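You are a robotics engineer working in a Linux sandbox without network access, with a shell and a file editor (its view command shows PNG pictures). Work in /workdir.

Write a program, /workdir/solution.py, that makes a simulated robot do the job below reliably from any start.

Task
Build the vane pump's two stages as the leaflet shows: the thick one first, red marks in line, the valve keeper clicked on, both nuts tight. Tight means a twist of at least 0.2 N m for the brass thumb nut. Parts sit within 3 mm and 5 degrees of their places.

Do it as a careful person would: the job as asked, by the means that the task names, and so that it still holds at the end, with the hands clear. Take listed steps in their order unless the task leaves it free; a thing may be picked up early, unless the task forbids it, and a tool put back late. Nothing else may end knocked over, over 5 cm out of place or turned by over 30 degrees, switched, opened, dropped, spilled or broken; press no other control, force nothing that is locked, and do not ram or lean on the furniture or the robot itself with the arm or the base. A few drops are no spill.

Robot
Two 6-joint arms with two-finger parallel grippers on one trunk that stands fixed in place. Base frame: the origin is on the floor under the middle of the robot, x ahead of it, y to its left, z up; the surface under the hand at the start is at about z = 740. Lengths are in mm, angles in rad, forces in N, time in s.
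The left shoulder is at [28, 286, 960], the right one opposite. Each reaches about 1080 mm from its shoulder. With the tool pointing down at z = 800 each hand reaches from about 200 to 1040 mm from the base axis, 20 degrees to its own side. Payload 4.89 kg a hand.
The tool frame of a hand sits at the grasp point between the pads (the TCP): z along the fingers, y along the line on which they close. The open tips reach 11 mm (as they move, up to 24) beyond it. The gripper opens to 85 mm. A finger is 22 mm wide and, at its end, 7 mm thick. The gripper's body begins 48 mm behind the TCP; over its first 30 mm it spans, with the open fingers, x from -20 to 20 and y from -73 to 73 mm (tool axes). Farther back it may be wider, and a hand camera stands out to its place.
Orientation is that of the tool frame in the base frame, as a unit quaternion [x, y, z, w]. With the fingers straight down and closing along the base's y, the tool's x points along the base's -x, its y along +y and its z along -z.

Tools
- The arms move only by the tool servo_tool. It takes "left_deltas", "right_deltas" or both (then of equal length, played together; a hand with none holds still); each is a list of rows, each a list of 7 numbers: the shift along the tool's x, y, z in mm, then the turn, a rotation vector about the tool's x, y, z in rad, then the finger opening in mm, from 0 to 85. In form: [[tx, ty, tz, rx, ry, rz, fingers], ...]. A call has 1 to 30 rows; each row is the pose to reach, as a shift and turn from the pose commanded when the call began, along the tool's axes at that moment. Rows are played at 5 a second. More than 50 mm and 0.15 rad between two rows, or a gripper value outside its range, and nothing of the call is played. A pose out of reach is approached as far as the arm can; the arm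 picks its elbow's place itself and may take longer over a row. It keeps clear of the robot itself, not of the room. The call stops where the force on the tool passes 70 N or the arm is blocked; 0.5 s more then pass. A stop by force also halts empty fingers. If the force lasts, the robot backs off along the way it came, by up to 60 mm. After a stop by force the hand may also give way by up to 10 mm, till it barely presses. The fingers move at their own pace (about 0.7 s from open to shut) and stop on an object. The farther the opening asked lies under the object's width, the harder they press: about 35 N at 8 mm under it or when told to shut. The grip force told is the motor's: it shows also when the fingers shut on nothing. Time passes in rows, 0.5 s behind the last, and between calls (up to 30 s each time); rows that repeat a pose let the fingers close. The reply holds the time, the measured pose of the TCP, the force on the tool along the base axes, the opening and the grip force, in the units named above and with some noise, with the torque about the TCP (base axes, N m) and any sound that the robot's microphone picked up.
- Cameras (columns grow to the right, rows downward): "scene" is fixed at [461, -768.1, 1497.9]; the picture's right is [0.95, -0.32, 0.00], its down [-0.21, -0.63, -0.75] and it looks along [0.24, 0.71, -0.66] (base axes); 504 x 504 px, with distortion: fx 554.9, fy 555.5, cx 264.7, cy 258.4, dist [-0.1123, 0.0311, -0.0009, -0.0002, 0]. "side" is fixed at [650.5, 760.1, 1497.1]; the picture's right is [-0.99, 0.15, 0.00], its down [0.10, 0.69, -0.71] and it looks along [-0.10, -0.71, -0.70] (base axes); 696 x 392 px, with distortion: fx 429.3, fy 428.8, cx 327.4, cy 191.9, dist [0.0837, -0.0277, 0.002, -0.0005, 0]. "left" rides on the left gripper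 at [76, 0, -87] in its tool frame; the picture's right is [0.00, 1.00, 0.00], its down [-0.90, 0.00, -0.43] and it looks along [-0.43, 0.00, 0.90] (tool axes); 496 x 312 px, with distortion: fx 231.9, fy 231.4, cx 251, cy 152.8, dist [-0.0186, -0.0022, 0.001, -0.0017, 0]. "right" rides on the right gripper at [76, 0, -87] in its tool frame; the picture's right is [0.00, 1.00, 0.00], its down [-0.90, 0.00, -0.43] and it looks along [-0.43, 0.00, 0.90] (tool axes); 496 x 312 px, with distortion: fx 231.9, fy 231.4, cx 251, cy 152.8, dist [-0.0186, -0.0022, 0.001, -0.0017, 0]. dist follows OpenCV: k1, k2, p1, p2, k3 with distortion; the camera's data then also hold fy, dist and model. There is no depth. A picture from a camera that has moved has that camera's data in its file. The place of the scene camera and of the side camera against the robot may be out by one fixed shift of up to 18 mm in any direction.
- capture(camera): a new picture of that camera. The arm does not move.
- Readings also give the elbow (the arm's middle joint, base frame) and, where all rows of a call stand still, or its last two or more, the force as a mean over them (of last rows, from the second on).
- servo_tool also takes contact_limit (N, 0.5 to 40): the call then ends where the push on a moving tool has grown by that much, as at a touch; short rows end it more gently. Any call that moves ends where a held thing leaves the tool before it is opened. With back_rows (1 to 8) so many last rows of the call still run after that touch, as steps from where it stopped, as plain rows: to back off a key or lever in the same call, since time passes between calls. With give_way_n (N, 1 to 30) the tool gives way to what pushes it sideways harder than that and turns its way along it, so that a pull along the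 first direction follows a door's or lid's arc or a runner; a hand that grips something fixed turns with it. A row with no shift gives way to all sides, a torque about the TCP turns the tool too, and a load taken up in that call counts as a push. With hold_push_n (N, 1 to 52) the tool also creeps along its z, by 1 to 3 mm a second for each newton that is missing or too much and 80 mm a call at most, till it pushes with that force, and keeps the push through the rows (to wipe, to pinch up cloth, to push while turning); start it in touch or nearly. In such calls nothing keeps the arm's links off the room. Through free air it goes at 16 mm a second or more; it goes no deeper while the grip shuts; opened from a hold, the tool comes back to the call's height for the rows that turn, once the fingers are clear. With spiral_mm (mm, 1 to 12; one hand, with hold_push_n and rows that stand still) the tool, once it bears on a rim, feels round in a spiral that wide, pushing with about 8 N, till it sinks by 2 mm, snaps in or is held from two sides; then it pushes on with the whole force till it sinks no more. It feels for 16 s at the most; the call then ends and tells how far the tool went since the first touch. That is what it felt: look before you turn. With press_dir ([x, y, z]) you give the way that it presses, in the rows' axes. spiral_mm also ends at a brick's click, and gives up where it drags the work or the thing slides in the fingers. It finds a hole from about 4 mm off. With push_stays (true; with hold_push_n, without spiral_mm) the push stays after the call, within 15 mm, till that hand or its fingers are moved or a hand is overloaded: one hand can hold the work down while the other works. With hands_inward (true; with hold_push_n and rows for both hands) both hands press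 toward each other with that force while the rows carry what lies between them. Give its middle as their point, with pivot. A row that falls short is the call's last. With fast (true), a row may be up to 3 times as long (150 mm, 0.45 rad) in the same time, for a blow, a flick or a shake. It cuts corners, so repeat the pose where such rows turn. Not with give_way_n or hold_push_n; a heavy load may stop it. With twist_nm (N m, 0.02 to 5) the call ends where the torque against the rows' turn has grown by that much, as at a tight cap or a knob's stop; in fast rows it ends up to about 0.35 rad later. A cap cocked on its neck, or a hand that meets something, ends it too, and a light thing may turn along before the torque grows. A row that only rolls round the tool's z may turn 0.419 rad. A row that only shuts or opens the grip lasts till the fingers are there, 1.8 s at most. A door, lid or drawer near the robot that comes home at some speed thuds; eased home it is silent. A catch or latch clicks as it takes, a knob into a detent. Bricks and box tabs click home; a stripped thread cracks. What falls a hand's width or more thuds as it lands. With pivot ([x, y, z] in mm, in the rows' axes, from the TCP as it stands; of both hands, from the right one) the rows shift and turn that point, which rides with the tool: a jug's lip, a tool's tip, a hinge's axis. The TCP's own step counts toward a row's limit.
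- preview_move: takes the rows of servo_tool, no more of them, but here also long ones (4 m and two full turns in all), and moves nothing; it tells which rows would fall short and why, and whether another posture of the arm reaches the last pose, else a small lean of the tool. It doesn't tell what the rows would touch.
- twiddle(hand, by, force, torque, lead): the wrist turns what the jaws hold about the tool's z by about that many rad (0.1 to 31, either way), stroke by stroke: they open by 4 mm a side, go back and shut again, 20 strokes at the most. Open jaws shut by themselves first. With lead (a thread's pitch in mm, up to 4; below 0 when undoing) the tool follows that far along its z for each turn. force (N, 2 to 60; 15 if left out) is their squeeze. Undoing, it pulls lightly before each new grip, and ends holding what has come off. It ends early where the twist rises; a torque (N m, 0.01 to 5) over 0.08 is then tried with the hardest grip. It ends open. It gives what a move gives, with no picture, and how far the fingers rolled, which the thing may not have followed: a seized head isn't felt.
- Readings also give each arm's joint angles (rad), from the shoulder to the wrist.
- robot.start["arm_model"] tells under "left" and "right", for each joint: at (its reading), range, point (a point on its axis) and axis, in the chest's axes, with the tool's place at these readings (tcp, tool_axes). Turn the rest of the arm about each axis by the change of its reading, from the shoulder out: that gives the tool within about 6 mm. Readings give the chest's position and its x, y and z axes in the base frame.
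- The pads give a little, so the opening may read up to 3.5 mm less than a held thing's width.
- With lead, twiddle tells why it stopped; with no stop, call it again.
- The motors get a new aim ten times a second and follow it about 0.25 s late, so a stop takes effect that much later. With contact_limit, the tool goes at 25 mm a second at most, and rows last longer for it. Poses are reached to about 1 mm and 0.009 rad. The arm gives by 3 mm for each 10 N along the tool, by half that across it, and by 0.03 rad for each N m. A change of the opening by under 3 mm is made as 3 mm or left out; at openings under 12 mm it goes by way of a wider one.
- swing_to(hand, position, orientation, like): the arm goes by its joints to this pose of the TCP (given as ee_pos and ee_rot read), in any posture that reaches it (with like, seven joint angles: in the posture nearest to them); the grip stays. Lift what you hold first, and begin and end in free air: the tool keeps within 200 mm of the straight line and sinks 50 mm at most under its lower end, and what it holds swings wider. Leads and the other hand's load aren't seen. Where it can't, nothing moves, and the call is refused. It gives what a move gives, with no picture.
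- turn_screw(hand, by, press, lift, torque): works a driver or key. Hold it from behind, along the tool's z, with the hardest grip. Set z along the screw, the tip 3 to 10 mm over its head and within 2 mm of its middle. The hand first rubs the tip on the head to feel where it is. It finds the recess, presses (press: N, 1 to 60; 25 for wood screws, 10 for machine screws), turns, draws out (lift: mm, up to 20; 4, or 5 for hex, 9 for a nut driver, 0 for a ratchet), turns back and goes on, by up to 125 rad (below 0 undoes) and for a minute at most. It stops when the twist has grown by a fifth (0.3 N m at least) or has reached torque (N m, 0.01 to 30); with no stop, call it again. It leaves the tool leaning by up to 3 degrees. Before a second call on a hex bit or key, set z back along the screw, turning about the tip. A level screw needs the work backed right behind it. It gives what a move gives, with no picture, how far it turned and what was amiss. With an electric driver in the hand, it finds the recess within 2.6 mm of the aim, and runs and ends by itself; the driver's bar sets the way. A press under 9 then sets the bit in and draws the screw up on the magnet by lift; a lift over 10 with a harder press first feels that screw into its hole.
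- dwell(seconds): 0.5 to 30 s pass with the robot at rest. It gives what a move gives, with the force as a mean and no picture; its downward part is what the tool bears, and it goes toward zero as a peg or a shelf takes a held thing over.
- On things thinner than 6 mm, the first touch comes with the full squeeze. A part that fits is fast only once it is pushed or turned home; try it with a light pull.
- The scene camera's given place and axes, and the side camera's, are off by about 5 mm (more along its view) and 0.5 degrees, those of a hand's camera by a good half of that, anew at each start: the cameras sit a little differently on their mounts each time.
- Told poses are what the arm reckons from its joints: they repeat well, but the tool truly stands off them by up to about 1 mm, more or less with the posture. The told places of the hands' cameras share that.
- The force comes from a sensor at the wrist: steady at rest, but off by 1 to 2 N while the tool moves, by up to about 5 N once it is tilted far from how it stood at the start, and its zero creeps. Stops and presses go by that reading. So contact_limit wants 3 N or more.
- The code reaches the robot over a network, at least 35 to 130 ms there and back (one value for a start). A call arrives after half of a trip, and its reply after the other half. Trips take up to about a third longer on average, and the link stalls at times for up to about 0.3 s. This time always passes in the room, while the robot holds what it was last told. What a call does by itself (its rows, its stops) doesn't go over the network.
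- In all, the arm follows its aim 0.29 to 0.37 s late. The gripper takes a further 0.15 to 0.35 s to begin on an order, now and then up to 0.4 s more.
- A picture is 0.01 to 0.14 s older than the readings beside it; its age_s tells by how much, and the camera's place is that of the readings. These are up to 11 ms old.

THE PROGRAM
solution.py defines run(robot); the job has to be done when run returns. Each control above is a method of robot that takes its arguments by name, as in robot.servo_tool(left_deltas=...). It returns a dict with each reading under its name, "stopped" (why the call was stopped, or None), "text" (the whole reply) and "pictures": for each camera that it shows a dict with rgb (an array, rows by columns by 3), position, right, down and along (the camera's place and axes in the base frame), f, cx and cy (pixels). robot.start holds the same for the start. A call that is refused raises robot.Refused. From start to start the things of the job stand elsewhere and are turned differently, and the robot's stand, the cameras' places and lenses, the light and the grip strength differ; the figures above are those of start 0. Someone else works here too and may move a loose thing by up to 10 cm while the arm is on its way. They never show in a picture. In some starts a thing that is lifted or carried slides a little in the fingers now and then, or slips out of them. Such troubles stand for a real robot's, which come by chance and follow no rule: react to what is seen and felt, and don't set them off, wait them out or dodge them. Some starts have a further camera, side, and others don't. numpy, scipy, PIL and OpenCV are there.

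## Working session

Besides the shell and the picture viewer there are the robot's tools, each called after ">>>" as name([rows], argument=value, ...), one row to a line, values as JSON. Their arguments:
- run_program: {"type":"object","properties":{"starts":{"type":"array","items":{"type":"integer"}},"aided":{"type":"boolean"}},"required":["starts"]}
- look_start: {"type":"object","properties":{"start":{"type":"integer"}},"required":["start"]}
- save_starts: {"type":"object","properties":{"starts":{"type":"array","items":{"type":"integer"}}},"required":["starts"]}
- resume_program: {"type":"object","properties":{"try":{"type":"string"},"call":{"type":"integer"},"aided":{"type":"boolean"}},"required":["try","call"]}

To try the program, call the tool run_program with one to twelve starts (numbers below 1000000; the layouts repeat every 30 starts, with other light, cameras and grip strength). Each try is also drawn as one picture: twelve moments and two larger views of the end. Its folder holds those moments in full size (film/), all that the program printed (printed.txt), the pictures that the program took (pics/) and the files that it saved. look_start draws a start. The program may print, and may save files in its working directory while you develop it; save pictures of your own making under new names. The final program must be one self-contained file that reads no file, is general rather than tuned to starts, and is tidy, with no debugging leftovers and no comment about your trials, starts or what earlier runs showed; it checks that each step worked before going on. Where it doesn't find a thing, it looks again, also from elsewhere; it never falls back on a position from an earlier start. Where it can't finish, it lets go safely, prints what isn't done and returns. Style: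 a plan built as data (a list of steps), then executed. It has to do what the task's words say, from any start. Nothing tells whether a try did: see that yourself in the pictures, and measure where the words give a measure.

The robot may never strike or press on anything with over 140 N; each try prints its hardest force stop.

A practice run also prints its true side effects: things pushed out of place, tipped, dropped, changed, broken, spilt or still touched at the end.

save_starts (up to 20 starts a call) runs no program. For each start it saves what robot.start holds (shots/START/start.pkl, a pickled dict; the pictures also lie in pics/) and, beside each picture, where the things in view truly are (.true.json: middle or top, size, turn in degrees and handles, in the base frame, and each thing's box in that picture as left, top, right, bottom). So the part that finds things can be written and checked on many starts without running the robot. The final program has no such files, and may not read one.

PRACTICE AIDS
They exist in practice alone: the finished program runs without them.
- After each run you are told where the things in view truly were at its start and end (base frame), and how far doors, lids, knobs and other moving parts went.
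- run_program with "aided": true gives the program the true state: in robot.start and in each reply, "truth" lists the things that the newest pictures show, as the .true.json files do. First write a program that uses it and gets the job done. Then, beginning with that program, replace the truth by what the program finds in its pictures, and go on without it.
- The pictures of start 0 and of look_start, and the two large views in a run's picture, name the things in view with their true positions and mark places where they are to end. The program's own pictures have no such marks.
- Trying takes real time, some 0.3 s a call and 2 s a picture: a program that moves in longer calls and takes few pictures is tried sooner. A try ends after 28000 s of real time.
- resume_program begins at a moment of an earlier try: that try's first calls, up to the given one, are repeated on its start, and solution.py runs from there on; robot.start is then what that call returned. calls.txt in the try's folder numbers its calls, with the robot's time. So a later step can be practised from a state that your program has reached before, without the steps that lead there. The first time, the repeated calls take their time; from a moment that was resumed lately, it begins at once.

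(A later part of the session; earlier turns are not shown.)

```bash
cd /workdir; cat src/10_geom.py src/20_view.py
```

```text
"""Builds the two-stage vane pump.

PLAN lists the parts in the leaflet's order, each with its seat and what finishes it. The hand cameras are
calibrated on the pump's base, and every part is found by matching a model of its edges to their pictures. For each
step the part is seen from close by, gripped, measured in the fingers, lowered by touch and checked on its seat.
A part that was moved, has fallen over or has slipped is searched for, set upright and taken anew.

Lengths are in mm, angles in rad, forces in N and torques in N m.
"""
import itertools
from contextlib import suppress
from dataclasses import dataclass
from functools import cache, cached_property
from typing import NamedTuple

import cv2
import numpy as np
from numpy.linalg import inv, norm
from scipy import ndimage
from scipy.spatial.transform import Rotation

TABLE = 740.0
X, Y, Z = np.eye(3)


# ---------------------------------------------------------------- poses (4 x 4 matrices)

def shift(x=0.0, y=0.0, z=0.0):
    pose = np.eye(4)
    pose[:3, 3] = x, y, z
    return pose


def turn(vector):
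    pose = np.eye(4)
    pose[:3, :3] = Rotation.from_rotvec(vector).as_matrix()
    return pose


def placed(x, y, z, yaw=0.0):
    return shift(x, y, z) @ turn(yaw * Z)


def raised(pose, by):
    return shift(0, 0, by) @ pose


def at_height(pose, z):
    return raised(pose, z - pose[2, 3])


def facing(x, z):
    """The turned pose with these axes."""
    pose = np.eye(4)
    pose[:3, :3] = np.c_[x, np.cross(z, x), z]
    return pose


def apart(first, second):
    """Distance and angle between two poses."""
    return norm(first[:3, 3] - second[:3, 3]), norm(turn_of(inv(first) @ second))


def carry(pose, points):
    """Points given in a pose's frame, in the base frame."""
    return np.asarray(points, float) @ pose[:3, :3].T + pose[:3, 3]


def nudged(pose, twist, about):
    """The pose, turned about a point and shifted, both along the base axes."""
    return shift(*(about + twist[:3])) @ turn(twist[3:]) @ shift(*-about) @ pose


def plumb(pose):
    """The pose, turned by the shortest way so that its z points straight down."""
    tipping = unit(np.cross(pose[:3, 2], -Z)) * np.arccos(np.clip(-pose[2, 2], -1, 1))
    return nudged(pose, np.r_[0, 0, 0, tipping], pose[:3, 3])


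def turn_of(pose):
    return Rotation.from_matrix(pose[:3, :3]).as_rotvec()


def yaw_of(pose):
    return np.arctan2(pose[1, 0], pose[0, 0])


def wrap(angle):
    return (angle + np.pi) % (2 * np.pi) - np.pi


def unit(vector):
    return vector / (norm(vector, axis=-1, keepdims=True) + 1e-9)


DOWN = turn(np.pi * Y)


# ---------------------------------------------------------------- shapes

class Solid(NamedTuple):
    """A prism along z: a rectangle of half sizes a, b whose corners have the radius r."""
    a: float
    b: float
    r: float
    z0: float
    z1: float
    x: float = 0.0
    y: float = 0.0

    def across(self, points):
        """Signed distance from the outline, seen along z."""
        u = abs(points[..., 0] - self.x) - self.a + self.r
        v = abs(points[..., 1] - self.y) - self.b + self.r
        return np.hypot(u.clip(0), v.clip(0)) + np.maximum(u, v).clip(None, 0) - self.r

    def distance(self, points):
        across, along = self.across(points), np.maximum(self.z0 - points[..., 2], points[..., 2] - self.z1)
        return np.hypot(across.clip(0), along.clip(0)) + np.maximum(across, along).clip(None, 0)

    def farthest(self, direction):
        """The outline's outermost point in a direction."""
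        return (self.x, self.y) + np.sign(direction) * (self.a - self.r, self.b - self.r) + self.r * direction

    def corners(self):
        return np.array(list(itertools.product(
            (self.x - self.a, self.x + self.a), (self.y - self.b, self.y + self.b), (self.z0, self.z1))))

    def hides(self, points, eye):
        """Which of the points the solid hides from an eye."""
        way = eye - points + 1e-9
        low, high = self.corners()[[0, -1]]
        first, second = (low + 0.05 - points) / way, (high - 0.05 - points) / way
        enter = np.minimum(first, second).max(1).clip(0)
        leave = np.maximum(first, second).min(1).clip(None, 1)
        along = np.linspace(enter, leave, 7)[..., None]
        return (enter < leave) & (self.across(points + along * way).min(0) < -0.1)


def disc(r, z0, z1, x=0.0, y=0.0):
    return Solid(r, r, r, z0, z1, x, y)


def block(x0, x1, y0, y1, z0, z1):
    return Solid(abs(x1 - x0) / 2, abs(y1 - y0) / 2, 0.3, z0, z1, (x0 + x1) / 2, (y0 + y1) / 2)


@cache
def outline(solid):
    """Evenly spaced points of a solid's outline, and the outward directions there."""
    angles = (np.arange(200) + 0.5) * np.pi / 100
    path = solid.farthest(np.c_[np.cos(angles), np.sin(angles)])
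    path = np.vstack([path, path[:1]])
    length = np.r_[0, norm(np.diff(path, axis=0), axis=1).cumsum()]
    count = 4 * round(np.sqrt(length[-1]) * 1.1)
    at = (np.arange(count) + 0.5) * length[-1] / count
    points = np.c_[np.interp(at, length, path[:, 0]), np.interp(at, length, path[:, 1])]
    outward = np.c_[[solid.across(points + step) - solid.across(points - step) for step in 0.05 * np.eye(2)]].T
    return points, unit(outward)


@cache
def wall(solid):
    """Points on a solid's wall."""
    rim = outline(solid)[0]
    heights = np.linspace(solid.z0, solid.z1, int((solid.z1 - solid.z0) / 15) + 2)
    return np.vstack([np.c_[rim, np.full(len(rim), z)] for z in heights])


@dataclass(frozen=True)
class Shape:
    """Solids, and holes or prints of which only the rims are seen."""
    solids: tuple
    holes: tuple = ()
    notches: tuple = ()

    @cached_property
    def height(self):
        return max(solid.z1 for solid in self.solids)

    @cached_property
    def middle(self):
        return np.array([0, 0, self.solids[0].z1 / 2])

    @cached_property
    def round(self):
        return self.solids[0].r == self.solids[0].a

    @cached_property
    def radius(self):
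        return max(np.hypot(abs(s.x) + s.a - s.r, abs(s.y) + s.b - s.r) + s.r for s in self.solids)

    @cached_property
    def skin(self):
        return np.vstack([wall(solid) for solid in self.solids])

    @cached_property
    def rims(self):
        """Each rim's solid, points, outward directions and whether a wall stands under it."""
        rims = []
        for solid in self.solids + self.holes + self.notches:
            points, outward = outline(solid)
            keep = np.ones(len(points), bool)
            if solid in self.notches:
                keep = self.solids[0].across(points) < -0.7
            elif solid in self.solids:
                for notch in self.notches:
                    keep &= notch.across(points) > 0.7
            rims.append((solid, points[keep], outward[keep], solid in self.solids))
        return rims

    def on_top(self, points):
        """Which of the points, seen along z, lie on the first solid's top face."""
        first = self.solids[0]
        taken = [solid.across(points) < 0 for solid in self.solids + self.holes + self.notches
                 if solid != first and solid.z1 >= first.z1]
        return (first.across(points) < 0) & ~np.any(taken, axis=0)

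    @cached_property
    def face(self):
        """Points on that top face, away from its rims."""
        first = self.solids[0]
        grid = np.dstack(np.meshgrid(*(np.linspace(-half, half, 9) * 0.85 for half in (first.a, first.b))))
        grid = (grid + (first.x, first.y))[self.on_top(grid + (first.x, first.y))]
        return np.c_[grid, np.full(len(grid), first.z1)]

    def edges(self, eye):
        """Points and directions of the edges that an eye at this place sees."""
        points, along = [], []
        for solid, rim, outward, walled in self.rims:
            sight = eye[:2] - rim
            breadth = (sight * outward).sum(1) * (solid.z1 - solid.z0) * walled
            broad = breadth > 1.8 * norm(eye - (solid.x, solid.y, solid.z1))
            for z, facing in ((solid.z1, eye[2] > solid.z1), (solid.z0, eye[2] < solid.z0)):
                keep = broad | facing
                points.append(np.c_[rim, np.full(len(rim), z)][keep])
                along.append(np.c_[-outward[:, 1], outward[:, 0], np.zeros(len(rim))][keep])
            if broad.any():
                count = max(2, round(np.sqrt(solid.z1 - solid.z0) * 1.5))
                heights = solid.z0 + (np.arange(count) + 0.5) / count * (solid.z1 - solid.z0)
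                for side in (1, -1):
                    flank = np.array([solid.x, solid.y])
                    for _ in range(3):
                        flank = solid.farthest(unit(flank - eye[:2])[::-1] * (side, -side))
                    points.append(np.c_[np.tile(flank, (count, 1)), heights])
                    along.append(np.tile(Z, (count, 1)))
        points, along = np.vstack(points), np.vstack(along)
        seen = ~self.hides(points, eye)
        return points[seen], along[seen]

    def stripes(self, eye):
        """Points on the round walls that face an eye, and the way that the shading runs there."""
        points = np.vstack([np.c_[rim, np.full(len(rim), z)][(unit(eye[:2] - rim) * outward).sum(1) > 0.5]
                            for solid, rim, outward, walled in self.rims if walled
                            for z in np.linspace(solid.z0, solid.z1, int((solid.z1 - solid.z0) / 5) + 2)[1:-1]])
        return points, np.tile(Z, (len(points), 1))

    def hides(self, points, eye):
        return np.any([solid.hides(points, eye) for solid in self.solids], axis=0)


class Body(NamedTuple):
    """A shape at a pose."""
    shape: Shape
    pose: np.ndarray

    @property
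    def middle(self):
        return carry(self.pose, self.shape.middle)

    @property
    def skin(self):
        return carry(self.pose, self.shape.skin)

    @property
    def face(self):
        """Points of the first solid that show its colour from above: on its top, or half way along if it lies."""
        first = self.shape.solids[0]
        return carry(self.pose, self.shape.face - (first.z1 - first.z0) * (1 - np.round(self.pose[2, 2])) / 2 * Z)

    @property
    def deck(self):
        """The height of the first solid's top, on which other things may come to lie."""
        return self.pose[2, 3] + self.shape.solids[0].z1

    def beside(self, point):
        """How far a point lies outside that solid's outline."""
        return self.shape.solids[0].across(carry(inv(self.pose), point))

    def hides(self, points, eye):
        back = inv(self.pose)
        return self.shape.hides(carry(back, points), carry(back, eye))

    def distance(self, points, far=40.0):
        """Signed distance of the nearest of the points, up to far."""
        points, skin = carry(inv(self.pose), points), self.shape.skin
        points = points[((points > skin.min(0) - far) & (points < skin.max(0) + far)).all(1)]
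        return min(solid.distance(points).min(initial=far) for solid in self.shape.solids) if len(points) else far

    def gap(self, others, far=40.0):
        """The least room between this body and the others, up to far."""
        skin, least = self.skin, far
        for other in others:
            if norm(skin - other.pose[:3, 3], axis=1).min() < np.hypot(other.shape.radius, other.shape.height) + far:
                least = min(least, other.distance(skin, far), self.distance(other.skin, far))
        return least


def tip_reach(opening):
    """How far the finger tips reach beyond the TCP; they swing on an arc."""
    return np.sqrt(57.15 ** 2 - (opening / 2 - 5.1) ** 2) - 32.2


@cache
def jaws(opening):
    """Pads, fingers, links and palm in the tool frame."""
    tip, half = tip_reach(opening), opening / 2
    pieces = (11, 7, tip - 12, tip), (11, 14, tip - 42, tip - 12), (14, 32, -48, tip - 42)
    fingers = (block(-wide, wide, side * half, side * (half + thick), back, front)
               for side in (1, -1) for wide, thick, back, front in pieces)
    return Shape((*fingers, block(-15.5, 15.5, -73, 73, -62, -48)))


@cache
def gripper(opening):
    """The jaws with the hand's body, its camera and the wrist."""
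    return Shape((*jaws(opening).solids, block(-20, 20, -73, 73, -78, -62), Solid(38, 60, 36, -170, -78),
                  block(45, 100, -24, 24, -125, -70), disc(60, -300, -170)))


# ---------------------------------------------------------------- pictures

class View:
    """A hand camera's picture with the hand's state when it was taken."""

    def __init__(self, hand, picture):
        self.hand, self.rgb = hand, picture["rgb"]
        self.told = shift(*picture["position"])
        self.told[:3, :3] = Rotation.from_matrix(np.c_[picture["right"], picture["down"], picture["along"]]).as_matrix()
        self.opening = round(hand.opening)
        self.focal = np.array([picture["f"], picture.get("fy", picture["f"])])
        self.centre = np.array([picture["cx"], picture["cy"]])
        self.dist = np.array(picture.get("dist", [0.0] * 5), float)

    @property
    def pose(self):
        return self.hand.frame @ self.told @ self.hand.mount

    @property
    def tool(self):
        return self.hand.frame @ self.told @ inv(CAMERA)

    @property
    def eye(self):
        return self.pose[:3, 3]

    def project(self, points):
        local = carry(inv(self.pose), points)
        depth = local[..., 2].clip(1)
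        x, y = (local[..., 0] / depth).clip(-2, 2), (local[..., 1] / depth).clip(-2, 2)
        k1, k2, p1, p2, k3 = self.dist
        r = x * x + y * y
        scale = 1 + r * (k1 + r * (k2 + r * k3))
        bent = np.stack([x * scale + 2 * p1 * x * y + p2 * (r + 2 * x * x),
                         y * scale + 2 * p2 * x * y + p1 * (r + 2 * y * y)], -1)
        return bent * self.focal + self.centre

    def inside(self, pixels):
        return ((pixels > 3) & (pixels < np.array(self.rgb.shape[1::-1]) - 4)).all(-1)

    def sees(self, points, others=()):
        """Which of the points are in the picture and hidden neither by the fingers nor by other bodies."""
        seen = self.inside(self.project(points)) & ~Body(jaws(self.opening), self.tool).hides(points, self.eye)
        for body in others:
            seen &= ~body.hides(points + Z, self.eye)
        return seen

    @cached_property
    def smooth(self):
        return cv2.GaussianBlur(self.rgb.astype(np.float32), (0, 0), 0.6)

    @cached_property
    def faint(self):
        """For each pixel, the slope of brightness that grain and soft shadows reach."""
        grey = self.smooth.mean(2)
        grain = np.median(abs(cv2.Sobel(grey, -1, 1, 0, scale=1 / 8)))
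        return 2.0 * grain + 0.02 * cv2.GaussianBlur(grey, (0, 0), 2)

    @cached_property
    def grain_of_edges(self):
        """For each pixel, a vector of length 0 to 1 at twice the angle of the edge there."""
        gx, gy = (cv2.Sobel(self.smooth, -1, *order, scale=1 / 8) for order in ((1, 0), (0, 1)))
        xx, yy, xy = (gx * gx).mean(2), (gy * gy).mean(2), (gx * gy).mean(2)
        power = xx + yy
        strongest = cv2.dilate(power, np.ones((5, 5), np.uint8))
        return np.dstack([yy - xx, -2 * xy]) / (0.7 * power + 0.3 * strongest + self.faint ** 2)[..., None]

    @cached_property
    def open_sight(self):
        """For each pixel, 1 where the fingers leave the sight free."""
        free = np.pad(np.ones(np.array(self.rgb.shape[:2]) - 4, np.float32), 2)
        for solid in jaws(self.opening).solids:
            corners = self.project(carry(self.tool, solid.corners())).astype(np.int32)
            cv2.fillConvexPoly(free, cv2.convexHull(corners), 0)
        return cv2.erode(free, np.ones((9, 9), np.uint8), borderValue=1)

    @cached_property
    def tint(self):
        """For each pixel, its hue as a vector, and its brightness; both against the grey table."""
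        def against(grey):
            red, green, blue = np.moveaxis(self.smooth / grey, 2, 0)
            bright = (red + green + blue) / 3
            hue = np.dstack([red - (green + blue) / 2, 0.87 * (green - blue)])
            return np.dstack([hue / (bright + 0.15)[..., None], bright])

        grey = np.float32([128, 128, 128])
        for limit in (0.25, 0.12, 0.08):
            plain = (norm(against(grey)[..., :2], axis=2) < limit) & (self.open_sight > 0)
            grey = np.median(self.smooth[plain], axis=0)
        return against(grey)

    def forget(self, earlier):
        """Blinds the view to the edges that an earlier one from the same place shows too."""
        table = [(self.eye[0] + ahead, self.eye[1] + aside, TABLE + 10)
                 for ahead in (0, 100, 200) for aside in (-150, 0, 150)]
        mapping = cv2.findHomography(earlier.project(table), self.project(table))[0]
        before = cv2.warpPerspective(earlier.smooth, mapping, self.rgb.shape[1::-1], borderMode=cv2.BORDER_REPLICATE)
        now, before = (np.log(image + 12) for image in (self.smooth, before))
        before += cv2.GaussianBlur(now - before, (0, 0), 12)
        around = np.ones((3, 3), np.uint8)
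        change = np.maximum(now - cv2.dilate(before, around), cv2.erode(before, around) - now).clip(0).max(2)
        change = cv2.dilate(cv2.GaussianBlur(change, (0, 0), 1.2), np.ones((7, 7), np.uint8))
        self.grain_of_edges = self.grain_of_edges * (change / (np.median(change) + 0.01) - 1.5).clip(0, 1)[..., None]

    def overlook(self, bodies):
        """Blinds the view to the edges of known bodies."""
        keep = np.ones(self.rgb.shape[:2], np.uint8)
        for body in bodies:
            points, along = self.edges(body, [other for other in bodies if other is not body])
            strokes = self.project(points[:, None] + along[:, None] * [[-3], [3]])
            cv2.polylines(keep, list(np.int32(strokes * 8)), False, 0, 3, shift=3)
        self.grain_of_edges = self.grain_of_edges * keep[..., None]

    def edges(self, body, others=(), lines=Shape.edges):
        """The body's visible edge points in the base frame, and their directions."""
        points, along = lines(body.shape, carry(inv(body.pose), self.eye))
        points, along = carry(body.pose, points), along @ body.pose[:3, :3].T
        seen = self.sees(points, others)
        return points[seen], along[seen]

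    def agreement(self, points, along):
        """How well the picture's edges run along the given ones, point by point."""
        pixels = self.project(points)
        way = unit(self.project(points + 0.2 * along) - pixels)
        found = sample(self.grain_of_edges, pixels)
        return found[..., 0] * (way[..., 0] ** 2 - way[..., 1] ** 2) + found[..., 1] * 2 * way[..., 0] * way[..., 1]

    def nearest_edges(self, pixels, normals, reach):
        """Distance along each normal to the best edge within reach, and how distinct that is."""
        steps = np.arange(-reach - 1, reach + 1.01, 0.25)
        strip = sample(self.smooth, pixels[:, None] + steps[:, None] * normals[:, None], cv2.INTER_CUBIC)
        slope, steps = norm(strip[:, 4:] - strip[:, :-4], axis=2) / np.sqrt(3), steps[2:-2]
        before, at, after = slope[:, :-2], slope[:, 1:-1], slope[:, 2:]
        merit = at * ((at >= before) & (at >= after)) * np.exp(-(steps[1:-1] / reach) ** 2)
        best = np.arange(len(pixels)), merit.argmax(1)
        between = 0.5 * (before - after)[best] / np.minimum((before - 2 * at + after)[best], -1e-6)
        strength = at[best] ** 2 * (merit[best] > 0)
        return (steps[1:-1][best[1]] + 0.25 * between.clip(-1, 1),
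                strength / (strength + 4 * sample(self.faint, pixels) ** 2 + 1e-6))


def sample(image, pixels, method=cv2.INTER_LINEAR):
    """An image's values at an array of places."""
    flat = pixels.reshape(-1, 2).astype(np.float32)
    padded = np.pad(flat, ((0, 1024 - len(flat) % 1024), (0, 0))).reshape(-1, 1024, 2)
    values = cv2.remap(image, padded, None, method).reshape(-1, *image.shape[2:])
    return values[:len(flat)].reshape(pixels.shape[:-1] + image.shape[2:])


def match(views, body, others=()):
    """The share of the body's edges that the views bear out. On a round body that lies, the shading counts too."""
    found, shares = [], []
    for lines in (Shape.edges, Shape.stripes)[:1 + (body.shape.round and abs(body.pose[2, 2]) < 0.5)]:
        found += [point for view in views for point in view.agreement(*view.edges(body, others, lines))]
        shares.append(sum(found) / max(len(found), 12))
    return max(shares)


def freedom(shifts=(), turns=()):
    """The ways in which a pose may be out: shifts and turns, each as long as is likely."""
    return np.array([[*way, 0, 0, 0] for way in shifts] + [[0, 0, 0, *way] for way in turns], float).T


ON_TABLE = freedom((5 * X, 5 * Y, 0.3 * Z), (0.2 * Z,))
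ANY_WAY = freedom((5 * X, 5 * Y, 5 * Z), (0.3 * X, 0.3 * Y, 0.3 * Z))
MOUNT_ERROR = np.array([3, 3, 3, 0.005, 0.005, 0.005])


def refine(views, body, free=ON_TABLE, others=(), reaches=(4, 3, 2, 1.5, 1.5), calibrate=False):
    """Draws the body's edges onto those of the views. With calibrate, the camera's mount gives too."""
    count = free.shape[1]
    state = np.zeros(count + 6 * calibrate)
    hand, start, mount = views[0].hand, body, views[0].hand.mount
    for reach in reaches:
        slopes, misses, weights = [], [], []
        for view in views:
            points, along = view.edges(body, others)
            pixels = view.project(points)
            normals = unit(view.project(points + 0.2 * along) - pixels)[:, ::-1] * (1, -1)
            miss, weight = view.nearest_edges(pixels, normals, reach)
            pull = 10 * np.stack([((view.project(points + 0.1 * axis) - pixels) * normals).sum(1)
                                  for axis in (X, Y, Z)], 1)
            slope = np.c_[pull, np.cross(points - body.middle, pull)] @ free
            if calibrate:
                axes = view.pose[:3, :3]
                slope = np.c_[slope, -np.c_[pull @ axes, np.cross(points - view.eye, pull) @ axes] * MOUNT_ERROR]
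            slopes.append(slope), misses.append(miss), weights.append(weight)
        slope, miss, weight = np.vstack(slopes), np.concatenate(misses), np.concatenate(weights)
        step = np.zeros_like(state)
        for scale in reach * np.array([1, 0.5, 0.3, 0.25]):
            trust = weight / (1 + ((miss - slope @ step) / scale) ** 2) / reach ** 2 * 4
            step = np.linalg.solve(slope.T * trust @ slope + np.eye(len(state)), slope.T @ (trust * miss) - state)
        state += step
        body = Body(body.shape, nudged(start.pose, free @ state[:count], start.middle))
        if calibrate:
            hand.mount = mount @ nudged(np.eye(4), state[count:] * MOUNT_ERROR, np.zeros(3))
    return body
```

```bash
cd /workdir; cat src/30_parts.py src/35_search.py
```

```text
# ---------------------------------------------------------------- the pump and its parts
# The pump's frame lies on the table under the housing: x toward the inlet port, the red marks at -y.

STUD, VANE_X, PORT_X, SHAFT_Y, PIN_Y = 36.0, 14.6, 82.0, 3.5, -17.0
BED_TOP, SHAFT_TOP, STUD_TOP, OVER_STUDS = 10.0, 91.0, 138.0, 150.0


class Colour(NamedTuple):
    """A hue and its spread in degrees with its least strength; or, with no hue, a grey."""
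    hue: float = None
    spread: float = 0.0
    strength: float = 0.0
    darkest: float = 0.0
    brightest: float = 9.0


GREY, BLACK, WHITE = Colour(), Colour(brightest=0.7), Colour(darkest=1.4)
RED, BROWN, BRASS = Colour(3, 7, 0.5), Colour(18, 7, 0.35), Colour(47, 12, 0.35)
GREEN, TEAL, BLUE = Colour(138, 14, 0.25), Colour(190, 18, 0.13), Colour(215, 14, 0.4)


class Kind(NamedTuple):
    """A sort of thing: its looks, the turn after which it looks the same, the heights it may stand at
    and the turns about x and y by which it may have fallen over."""
    name: str
    shape: Shape
    colour: Colour
    period: float = 0.0
    floors: tuple = (0,)
    falls: tuple = ()
    marked: bool = False

    @property
    def alike(self):
        """The turns about its axis after which it looks the same from above."""
        return [turn(yaw * Z) for yaw in np.arange(0, 6.2, self.period or np.pi / 6)]

    @property
    def turns(self):
        """Those of them that make no difference to the pump."""
        return self.alike[:1] if self.marked else self.alike

    @property
    def reversible(self):
        """Whether it is the same either way up."""
        return all(abs(about_x) < 2.5 for about_x, _ in self.falls)


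ON_SIDE, ON_OTHER_SIDE, ON_EDGE, UPSIDE_DOWN = (np.pi / 2, 0), (-np.pi / 2, 0), (0, np.pi / 2), (np.pi, 0)


def toppled(*angles):
    """The falls of a round part whose ends differ."""
    return *((sign * angle, 0) for angle in angles for sign in (1, -1)), UPSIDE_DOWN


def plate(height, hole, *more):
    return Shape((Solid(46, 29, 16, 0, height), *more),
                 (disc(3.7, 0, height, STUD), disc(3.7, 0, height, -STUD), hole))


def rotor(height):
    return Shape((disc(17.9, 0, height),), (Solid(4, 5.5, 3.2, 0, height),),
                 (block(7.8, 20, -3, 3, 0, height), block(-20, -7.8, -3, 3, 0, height)))


def ring(radius, bore, height, *more):
    return Shape((disc(radius, max([0] + [solid.z1 for solid in more]), height), *more), (disc(bore, 0, height),))


PUMP = Kind("pump base", Shape(
    (Solid(120, 55, 1, BED_TOP - 0.1, BED_TOP, 15), Solid(50, 29, 16, BED_TOP, 28), disc(14, BED_TOP, 30, PORT_X),
     block(50, 70, -8, 8, BED_TOP, 24.5),
     disc(2.9, 28, STUD_TOP, STUD), disc(2.9, 28, STUD_TOP, -STUD), Solid(3.5, 5, 2.5, 28, SHAFT_TOP, 0, SHAFT_Y)),
    (disc(9, BED_TOP, 30, PORT_X), block(-55, 55, -50.2, -35.8, BED_TOP, BED_TOP + 0.3))), TEAL, 2 * np.pi)
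MARGIN = Kind("leaflet's lower margin", Shape((block(-210, 210, -5, 5, 0, 3),)), WHITE, np.pi)
LEAFLET = Shape((block(-225, 225, -4, 8, 0, 300),))
NEXT_WORKPLACE = Shape((block(495, 645, -135, -85, 0, 20), block(509, 631, -121, -99, 20, 72),
                        block(488, 680, 21, 92, 0, 45), block(610, 700, 170, 300, 0, 150)))
VANE_BLOCK = Kind("vane block", Shape(
    (block(-85, 85, -25, 25, 0, 14),),
    tuple(block(x - 7, x + 7, -3.5, 3.5, 8, 14) for x in (-60, -20, 20, 60))), GREY, np.pi)
BAFFLE_REST = Shape((block(-40, 40, -25, 25, 0, 3), *(block(x - 3.5, x + 3.5, -25, 25, 3, 14) for x in (-24, 24))))

THICK_STATOR = Kind("thick stator", plate(26, disc(22, 0, 26)), GREY, np.pi, falls=(ON_SIDE,), marked=True)
THIN_STATOR = Kind("thin stator", plate(18, disc(22, 0, 18)), GREY, np.pi, falls=(ON_SIDE,), marked=True)
MIDDLE_PLATE = Kind("middle plate", plate(10, disc(6.25, 0, 10, 0, SHAFT_Y)), BLACK, 2 * np.pi,
                    falls=(ON_SIDE, ON_OTHER_SIDE))
END_PLATE = Kind("end plate", plate(12, disc(6.25, 0, 12, 0, SHAFT_Y), disc(2.5, 12, 30, 0, PIN_Y)), GREY, 2 * np.pi,
                 falls=((-2.75, 0), ON_SIDE, ON_OTHER_SIDE))
BAFFLE = Kind("oil baffle", Shape((Solid(49, 22, 8, 0, 4),), (disc(3.7, 0, 4, STUD), disc(3.7, 0, 4, -STUD))),
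              BLUE, np.pi, (14, 0))
THICK_ROTOR = Kind("thick rotor", rotor(25.6), GREY, np.pi, falls=(ON_SIDE, ON_EDGE))
THIN_ROTOR = Kind("thin rotor", rotor(17.6), GREY, np.pi, falls=(ON_SIDE, ON_EDGE))
LONG_VANE = Kind("long vane", Shape((block(-6, 6, -2.5, 2.5, 0, 25),)), BROWN, np.pi, (8, 0), (ON_SIDE, ON_EDGE))
SHORT_VANE = Kind("short vane", Shape((block(-6, 6, -2.5, 2.5, 0, 17),)), BROWN, np.pi, falls=(ON_SIDE, ON_EDGE))
VALVE = Kind("exhaust valve", ring(6, 3, 11, disc(9.5, 0, 2.5)), GREEN, falls=toppled(1.94))
KEEPER = Kind("valve keeper", Shape((disc(6.9, 0, 10.6), disc(5.6, 10.6, 12)), (disc(3, 0, 0.1),)), RED,
              falls=toppled(np.pi / 2))
SLEEVE = Kind("spacer sleeve", ring(7, 3.8, 26), GREY, falls=(ON_SIDE,))
NUT = Kind("thumb nut", ring(12.8, 3.1, 16, disc(6.5, 0, 5)), BRASS, falls=toppled(0.66, np.pi / 2))
STRAINER = Kind("inlet strainer", ring(11, 6.7, 30, disc(8, 0, 20)), BRASS, falls=toppled(1.43))
KINDS = (THICK_STATOR, THIN_STATOR, MIDDLE_PLATE, END_PLATE, BAFFLE, THICK_ROTOR, THIN_ROTOR,
         LONG_VANE, SHORT_VANE, VALVE, KEEPER, SLEEVE, NUT, STRAINER)


# ---------------------------------------------------------------- searching the table

def likeness(tint, colour):
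    """From 0 to 1, how well tints suit a colour: a hue in degrees with its least strength, or a grey."""
    strength = norm(tint[..., :2], axis=-1)
    if colour.hue is None:
        plain = (2 - strength / 0.14).clip(0, 1)
        return plain * (1 - np.maximum(colour.darkest - tint[..., 2], tint[..., 2] - colour.brightest) / 0.3).clip(0, 1)
    off = abs(wrap(np.arctan2(tint[..., 1], tint[..., 0]) - np.radians(colour.hue)))
    return (strength / colour.strength * 1.5 - 0.5).clip(0, 1) * (2 - off / np.radians(colour.spread)).clip(0, 1)


def from_above(views, grid, colour):
    """The views laid onto a level grid of points: two layers for the edges' run and one for the colour."""
    total, weight = np.zeros((*grid.shape[:2], 3), np.float32), np.full(grid.shape[:2], 1e-9, np.float32)
    for view in views:
        coarse = grid[::8, ::8]
        steep = norm(coarse - view.eye, axis=2) < 1.8 * (view.eye[2] - TABLE)
        shown = np.argwhere(view.inside(view.project(coarse)) & steep)
        if len(shown) == 0:
            continue
        patch = tuple(slice(max(0, 8 * low - 8), 8 * high + 8) for low, high in zip(shown.min(0), shown.max(0)))
        pixels = view.project(grid[patch]).astype(np.float32)
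        by_x, by_y = np.gradient(pixels.view(np.complex64)[..., 0])
        straight, mirrored = (by_x - 1j * by_y).conj(), -(by_x + 1j * by_y)
        trust = sample(view.open_sight, pixels) * abs((by_x.conj() * by_y).imag)
        run = np.ascontiguousarray(sample(view.grain_of_edges, pixels)).view(np.complex64)[..., 0]
        laid = straight ** 2 * run + 2 * straight * mirrored * abs(run) + mirrored ** 2 * run.conj()
        laid *= abs(run) / (abs(laid) + 1e-9)
        coloured = sample(likeness(view.tint, colour), pixels)
        total[patch] += np.dstack([laid.real, laid.imag, coloured]) * trust[..., None]
        weight[patch] += trust
    return cv2.GaussianBlur(total / weight[..., None], (0, 0), 0.7)


@cache
def stencil(kind, yaw, step):
    """What from_above shows of a part's top face."""
    shape, half = kind.shape, int(kind.shape.radius / step) + 5
    layers = np.zeros((2 * half + 1, 2 * half + 1, 3), np.float32)
    rims = [rim for rim in shape.rims if abs(rim[0].z1 - shape.solids[0].z1) < 1]
    axes = turn(yaw * Z)[:2, :2]
    points, outward = (np.vstack([rim[k] for rim in rims]) @ axes.T for k in (1, 2))
    angle = 2 * np.arctan2(outward[:, 1], outward[:, 0])
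    cells = np.round(points / step).astype(int) + half
    np.add.at(layers, tuple(cells.T), np.c_[-np.cos(angle), -np.sin(angle), 0 * angle] / len(angle))
    grid = np.dstack(np.mgrid[-half:half + 1, -half:half + 1]) * step @ axes
    face, around = shape.on_top(grid), abs(shape.solids[0].across(grid) - 3.5 * step) < step
    layers[..., 2] = 0.4 * (face / face.sum() - around / around.sum() * 0.5 * (kind.colour.hue is not None))
    return layers


def search(views, kind, floor, middle, span, count=40):
    """The likeliest places of a part on a level floor, within span of the middle."""
    radius = kind.shape.radius
    step = float(np.clip(radius / 25, 1.2, 4))
    margin = stencil(kind, 0.0, step).shape[0] // 2
    axes = [centre + step * np.arange(-int(wide / step) - margin, int(wide / step) + margin + 1)
            for centre, wide in zip(middle, np.broadcast_to(span, 2))]
    grid = np.stack(np.meshgrid(*axes, floor + kind.shape.solids[0].z1, indexing="ij"), -1)[:, :, 0]
    layers = from_above(views, grid, kind.colour)
    yaws = np.linspace(0, kind.period, int(kind.period * radius / step / 1.7) + 1, endpoint=False)
    best = best_yaw = -1
    for yaw in yaws:
        score = cv2.matchTemplate(layers, stencil(kind, yaw, step), cv2.TM_CCORR)
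        best, best_yaw = np.maximum(best, score), np.where(score > best, yaw, best_yaw)
    peaks = np.argwhere(best == ndimage.maximum_filter(best, int(min(radius, 20) / step) * 2 + 1))
    peaks = peaks[np.argsort(-best[tuple(peaks.T)])[:count]]
    return [Body(kind.shape, placed(*grid[row + margin, column + margin, :2], floor, best_yaw[row, column]))
            for row, column in peaks]


@dataclass(eq=False)
class Part:
    """A loose part as it was seen, and how sure that is."""
    kind: Kind
    body: Body
    merit: float


def redness(view, body):
    """How much redder than the rest of that wall a stator is where its mark belongs."""
    wall = body.shape.solids[0]
    points = carry(body.pose, [[(x, -wall.b, share * wall.z1) for share in (0.3, 0.5, 0.7)] for x in range(-12, 13)])
    red = sample(view.tint, view.project(points))[..., 0].mean(1)
    return red[8:-8].max() - np.median(red)


def slant(view, vane):
    """By how much a vane's brown top, seen from straight above, is turned against that body."""
    grid = np.mgrid[-9:9:0.2, -7:7:0.2, 0:1].reshape(3, -1).T + vane.shape.height * Z
    red = sample(view.rgb.astype(np.float32), view.project(carry(vane.pose, grid)), cv2.INTER_CUBIC) @ (1, -1, 0)
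    weight = (red / max(np.percentile(red, 90), 1) - 0.5).clip(1e-9, 0.2)
    (along, mixed), (_, across) = np.cov(grid[:, :2].T, aweights=weight)
    return np.arctan2(2 * mixed, along - across) / 2


def judge(views, kind, body, others, free=ON_TABLE, reaches=(3, 2, 1.5, 1.5), most=4):
    """Fits a guess to the nearest views that show it."""
    nearest = sorted(views, key=lambda view: norm(view.eye - body.middle))
    shown = [(view, seen) for view in nearest if (seen := view.sees(body.face, others)).mean() > 0.6][:most]
    if not shown:
        return Part(kind, body, 0.0)
    views = [view for view, _ in shown]
    body = refine(views, body, free, others, reaches)
    colour = np.mean([likeness(sample(view.tint, view.project(body.face[seen])), kind.colour).mean()
                      for view, seen in shown])
    return Part(kind, body, match(views, body, others) * min(1, colour / 0.7))


@cache
def rests(kind):
    """Each pose in which a part may lie on a floor at the origin, with the outline to search for."""
    found = [(np.eye(4), kind)]
    for fall in kind.falls:
        skin = carry(turn((*fall, 0)), kind.shape.skin)
        rest = shift(*-(skin.min(0) + np.ptp(skin, axis=0) * (0.5, 0.5, 0))) @ turn((*fall, 0))
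        level = np.ptp(skin[:, 2]) * (0.65 if kind.shape.round and fall != UPSIDE_DOWN else 1)
        outlines = []
        for solid in kind.shape.solids:
            skin = carry(rest, wall(solid))[:, :2]
            half = np.ptp(skin, axis=0) / 2
            corner = np.clip(solid.r * abs(rest[2, 2]), 0.5, half.min())
            outlines.append(Solid(*half, corner, 0, level - 0.1 * len(outlines), *(skin.min(0) + half)))
        narrow = np.where(abs(rest[:2, 2]) > 0.5, 1, 0.4)
        stripes = [outlines[0]._replace(a=outlines[0].a * narrow[0], b=outlines[0].b * narrow[1], r=0.5)]
        looks = Shape(tuple(outlines), tuple(stripes * bool(kind.shape.round and abs(rest[2, 2]) < 0.5)))
        found.append((rest, Kind(kind.name, looks, kind.colour, np.pi)))
    return found


def guesses(views, kind, decks, middle, span, fallen=True):
    """Runs of likely poses, the best first: one for each way that the part may lie and each floor."""
    overhang = 0.6 * kind.shape.radius * fallen
    for rest, looks in rests(kind)[:None if fallen else 1]:
        for floor, deck in [(TABLE + floor, None) for floor in looks.floors] + [(deck.deck, deck) for deck in decks]:
            low, high = np.subtract(middle[:2], span), np.add(middle[:2], span)
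            if deck:
                low = np.maximum(low, deck.skin[:, :2].min(0) - overhang)
                high = np.minimum(high, deck.skin[:, :2].max(0) + overhang)
            if (low < high).all():
                found = search(views, looks, floor, (low + high) / 2, (high - low) / 2)
                yield [Body(kind.shape, body.pose @ rest) for body in found
                       if not deck or deck.beside(body.middle) < overhang]


def core(body):
    """Points well inside a body."""
    return 0.55 * body.middle + 0.45 * body.skin


def buried(body, others):
    """Whether a body's core would lie inside or under one of the others."""
    points = core(body)
    return any(other.distance(points) < 40 and other.hides(points, body.middle + 1000 * Z).mean() > 0.25
               for other in others)


def overlap(first, second):
    """Whether a body would lie inside or under another one, or round it."""
    return buried(first, [second]) or (buried(second, [first]) and first.distance(core(second)) < 0)


def take_stock(views, kinds, decks, others, middle, span, fallen=False, taken=(), least=0.25):
    """The loose parts within span of the middle, where no room is taken. The big ones claim theirs first."""
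    stock = []

    def free(body):
        claimed = *taken, *(part.body for part in stock)
        return not (any(overlap(body, other) for other in claimed) or buried(body, others))

    for smallest, biggest in ((40, 100), (15, 40), (0, 15)):
        seen = [judge(views, kind, body, others) for kind in kinds if smallest < kind.shape.radius <= biggest
                for bodies in guesses(views, kind, decks, middle, span, fallen)
                for body in itertools.islice(filter(free, bodies), 14 if fallen else 6)]
        for part in sorted(seen, key=lambda part: -part.merit):
            if part.merit > least and free(part.body):
                stock.append(part)
    return stock


def cover(view, kind, body):
    """How well a body's silhouette and the patch of its colour there cover each other, from 0 to 1."""
    middle, mask = view.project(body.middle), np.zeros((96, 96), np.uint8)
    zoom = 33 / max(abs(view.project(body.skin) - middle).max(), 1)
    for solid in body.shape.solids:
        pixels = (view.project(carry(body.pose, wall(solid))) - middle) * zoom + 48
        cv2.fillConvexPoly(mask, cv2.convexHull(pixels.round().astype(np.int32)), 1)
    pixels = (np.dstack(np.mgrid[:96, :96][::-1]) - 48) / zoom + middle
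    patch, sight = likeness(sample(view.tint, pixels), kind.colour), sample(view.open_sight, pixels)
    return (np.minimum(patch, mask) * sight).sum() / ((np.maximum(patch, mask) * sight).sum() + 1)


def identify(views, part, handicaps, decks, others):
    """The best reading of what lies at a part's place, and its lead over any quite different one.

    Each kind that it may be has its handicap, and level poses go before leaning ones.
    """
    scores = {}

    def consider(kind, body, twist=np.zeros(6), free=ON_TABLE):
        body = Body(body.shape, nudged(body.pose, twist, body.middle))
        seen = judge(views, kind, body, others, free, (5, 4, 3, 2, 1.5, 1.5), len(views))
        covered = np.mean([cover(view, kind, seen.body) for view in views]) if views and kind.colour.hue else 0
        doubt = handicaps[kind] + 0.06 * (free is ANY_WAY) + buried(seen.body, others)
        scores[seen] = seen.merit + 1.5 * covered - doubt

    def leading(count):
        return sorted(scores, key=scores.get, reverse=True)[:count]

    def differs(seen):
        along = seen.body.pose[:3, 2] @ best.body.pose[:3, 2]
        return seen.kind != best.kind or (abs(along) if best.kind.reversible else along) < 0.8

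    consider(part.kind, part.body)
    for kind in handicaps:
        for bodies in guesses(views, kind, decks, part.body.middle, 20):
            for body in itertools.islice((body for body in bodies[:3] if not buried(body, others)), 2):
                for yaw in np.arange(6 if abs(body.pose[2, 2]) < 0.9 else 1) * np.pi / 6:
                    consider(kind, body, np.r_[0, 0, 0, yaw * Z])
    for seen, twist in itertools.product(leading(4), freedom((5 * X, -5 * X, 5 * Y, -5 * Y)).T):
        consider(seen.kind, seen.body, twist)
    for seen in leading(5):
        consider(seen.kind, seen.body, free=ANY_WAY)
    for seen, rise in itertools.product(leading(2), (-6, 0, 6)):
        consider(seen.kind, Body(seen.kind.shape, raised(seen.body.pose, rise)), free=ANY_WAY)
    best, = leading(1)
    return best, scores[best] - max((scores[seen] for seen in scores if differs(seen)), default=0)
```

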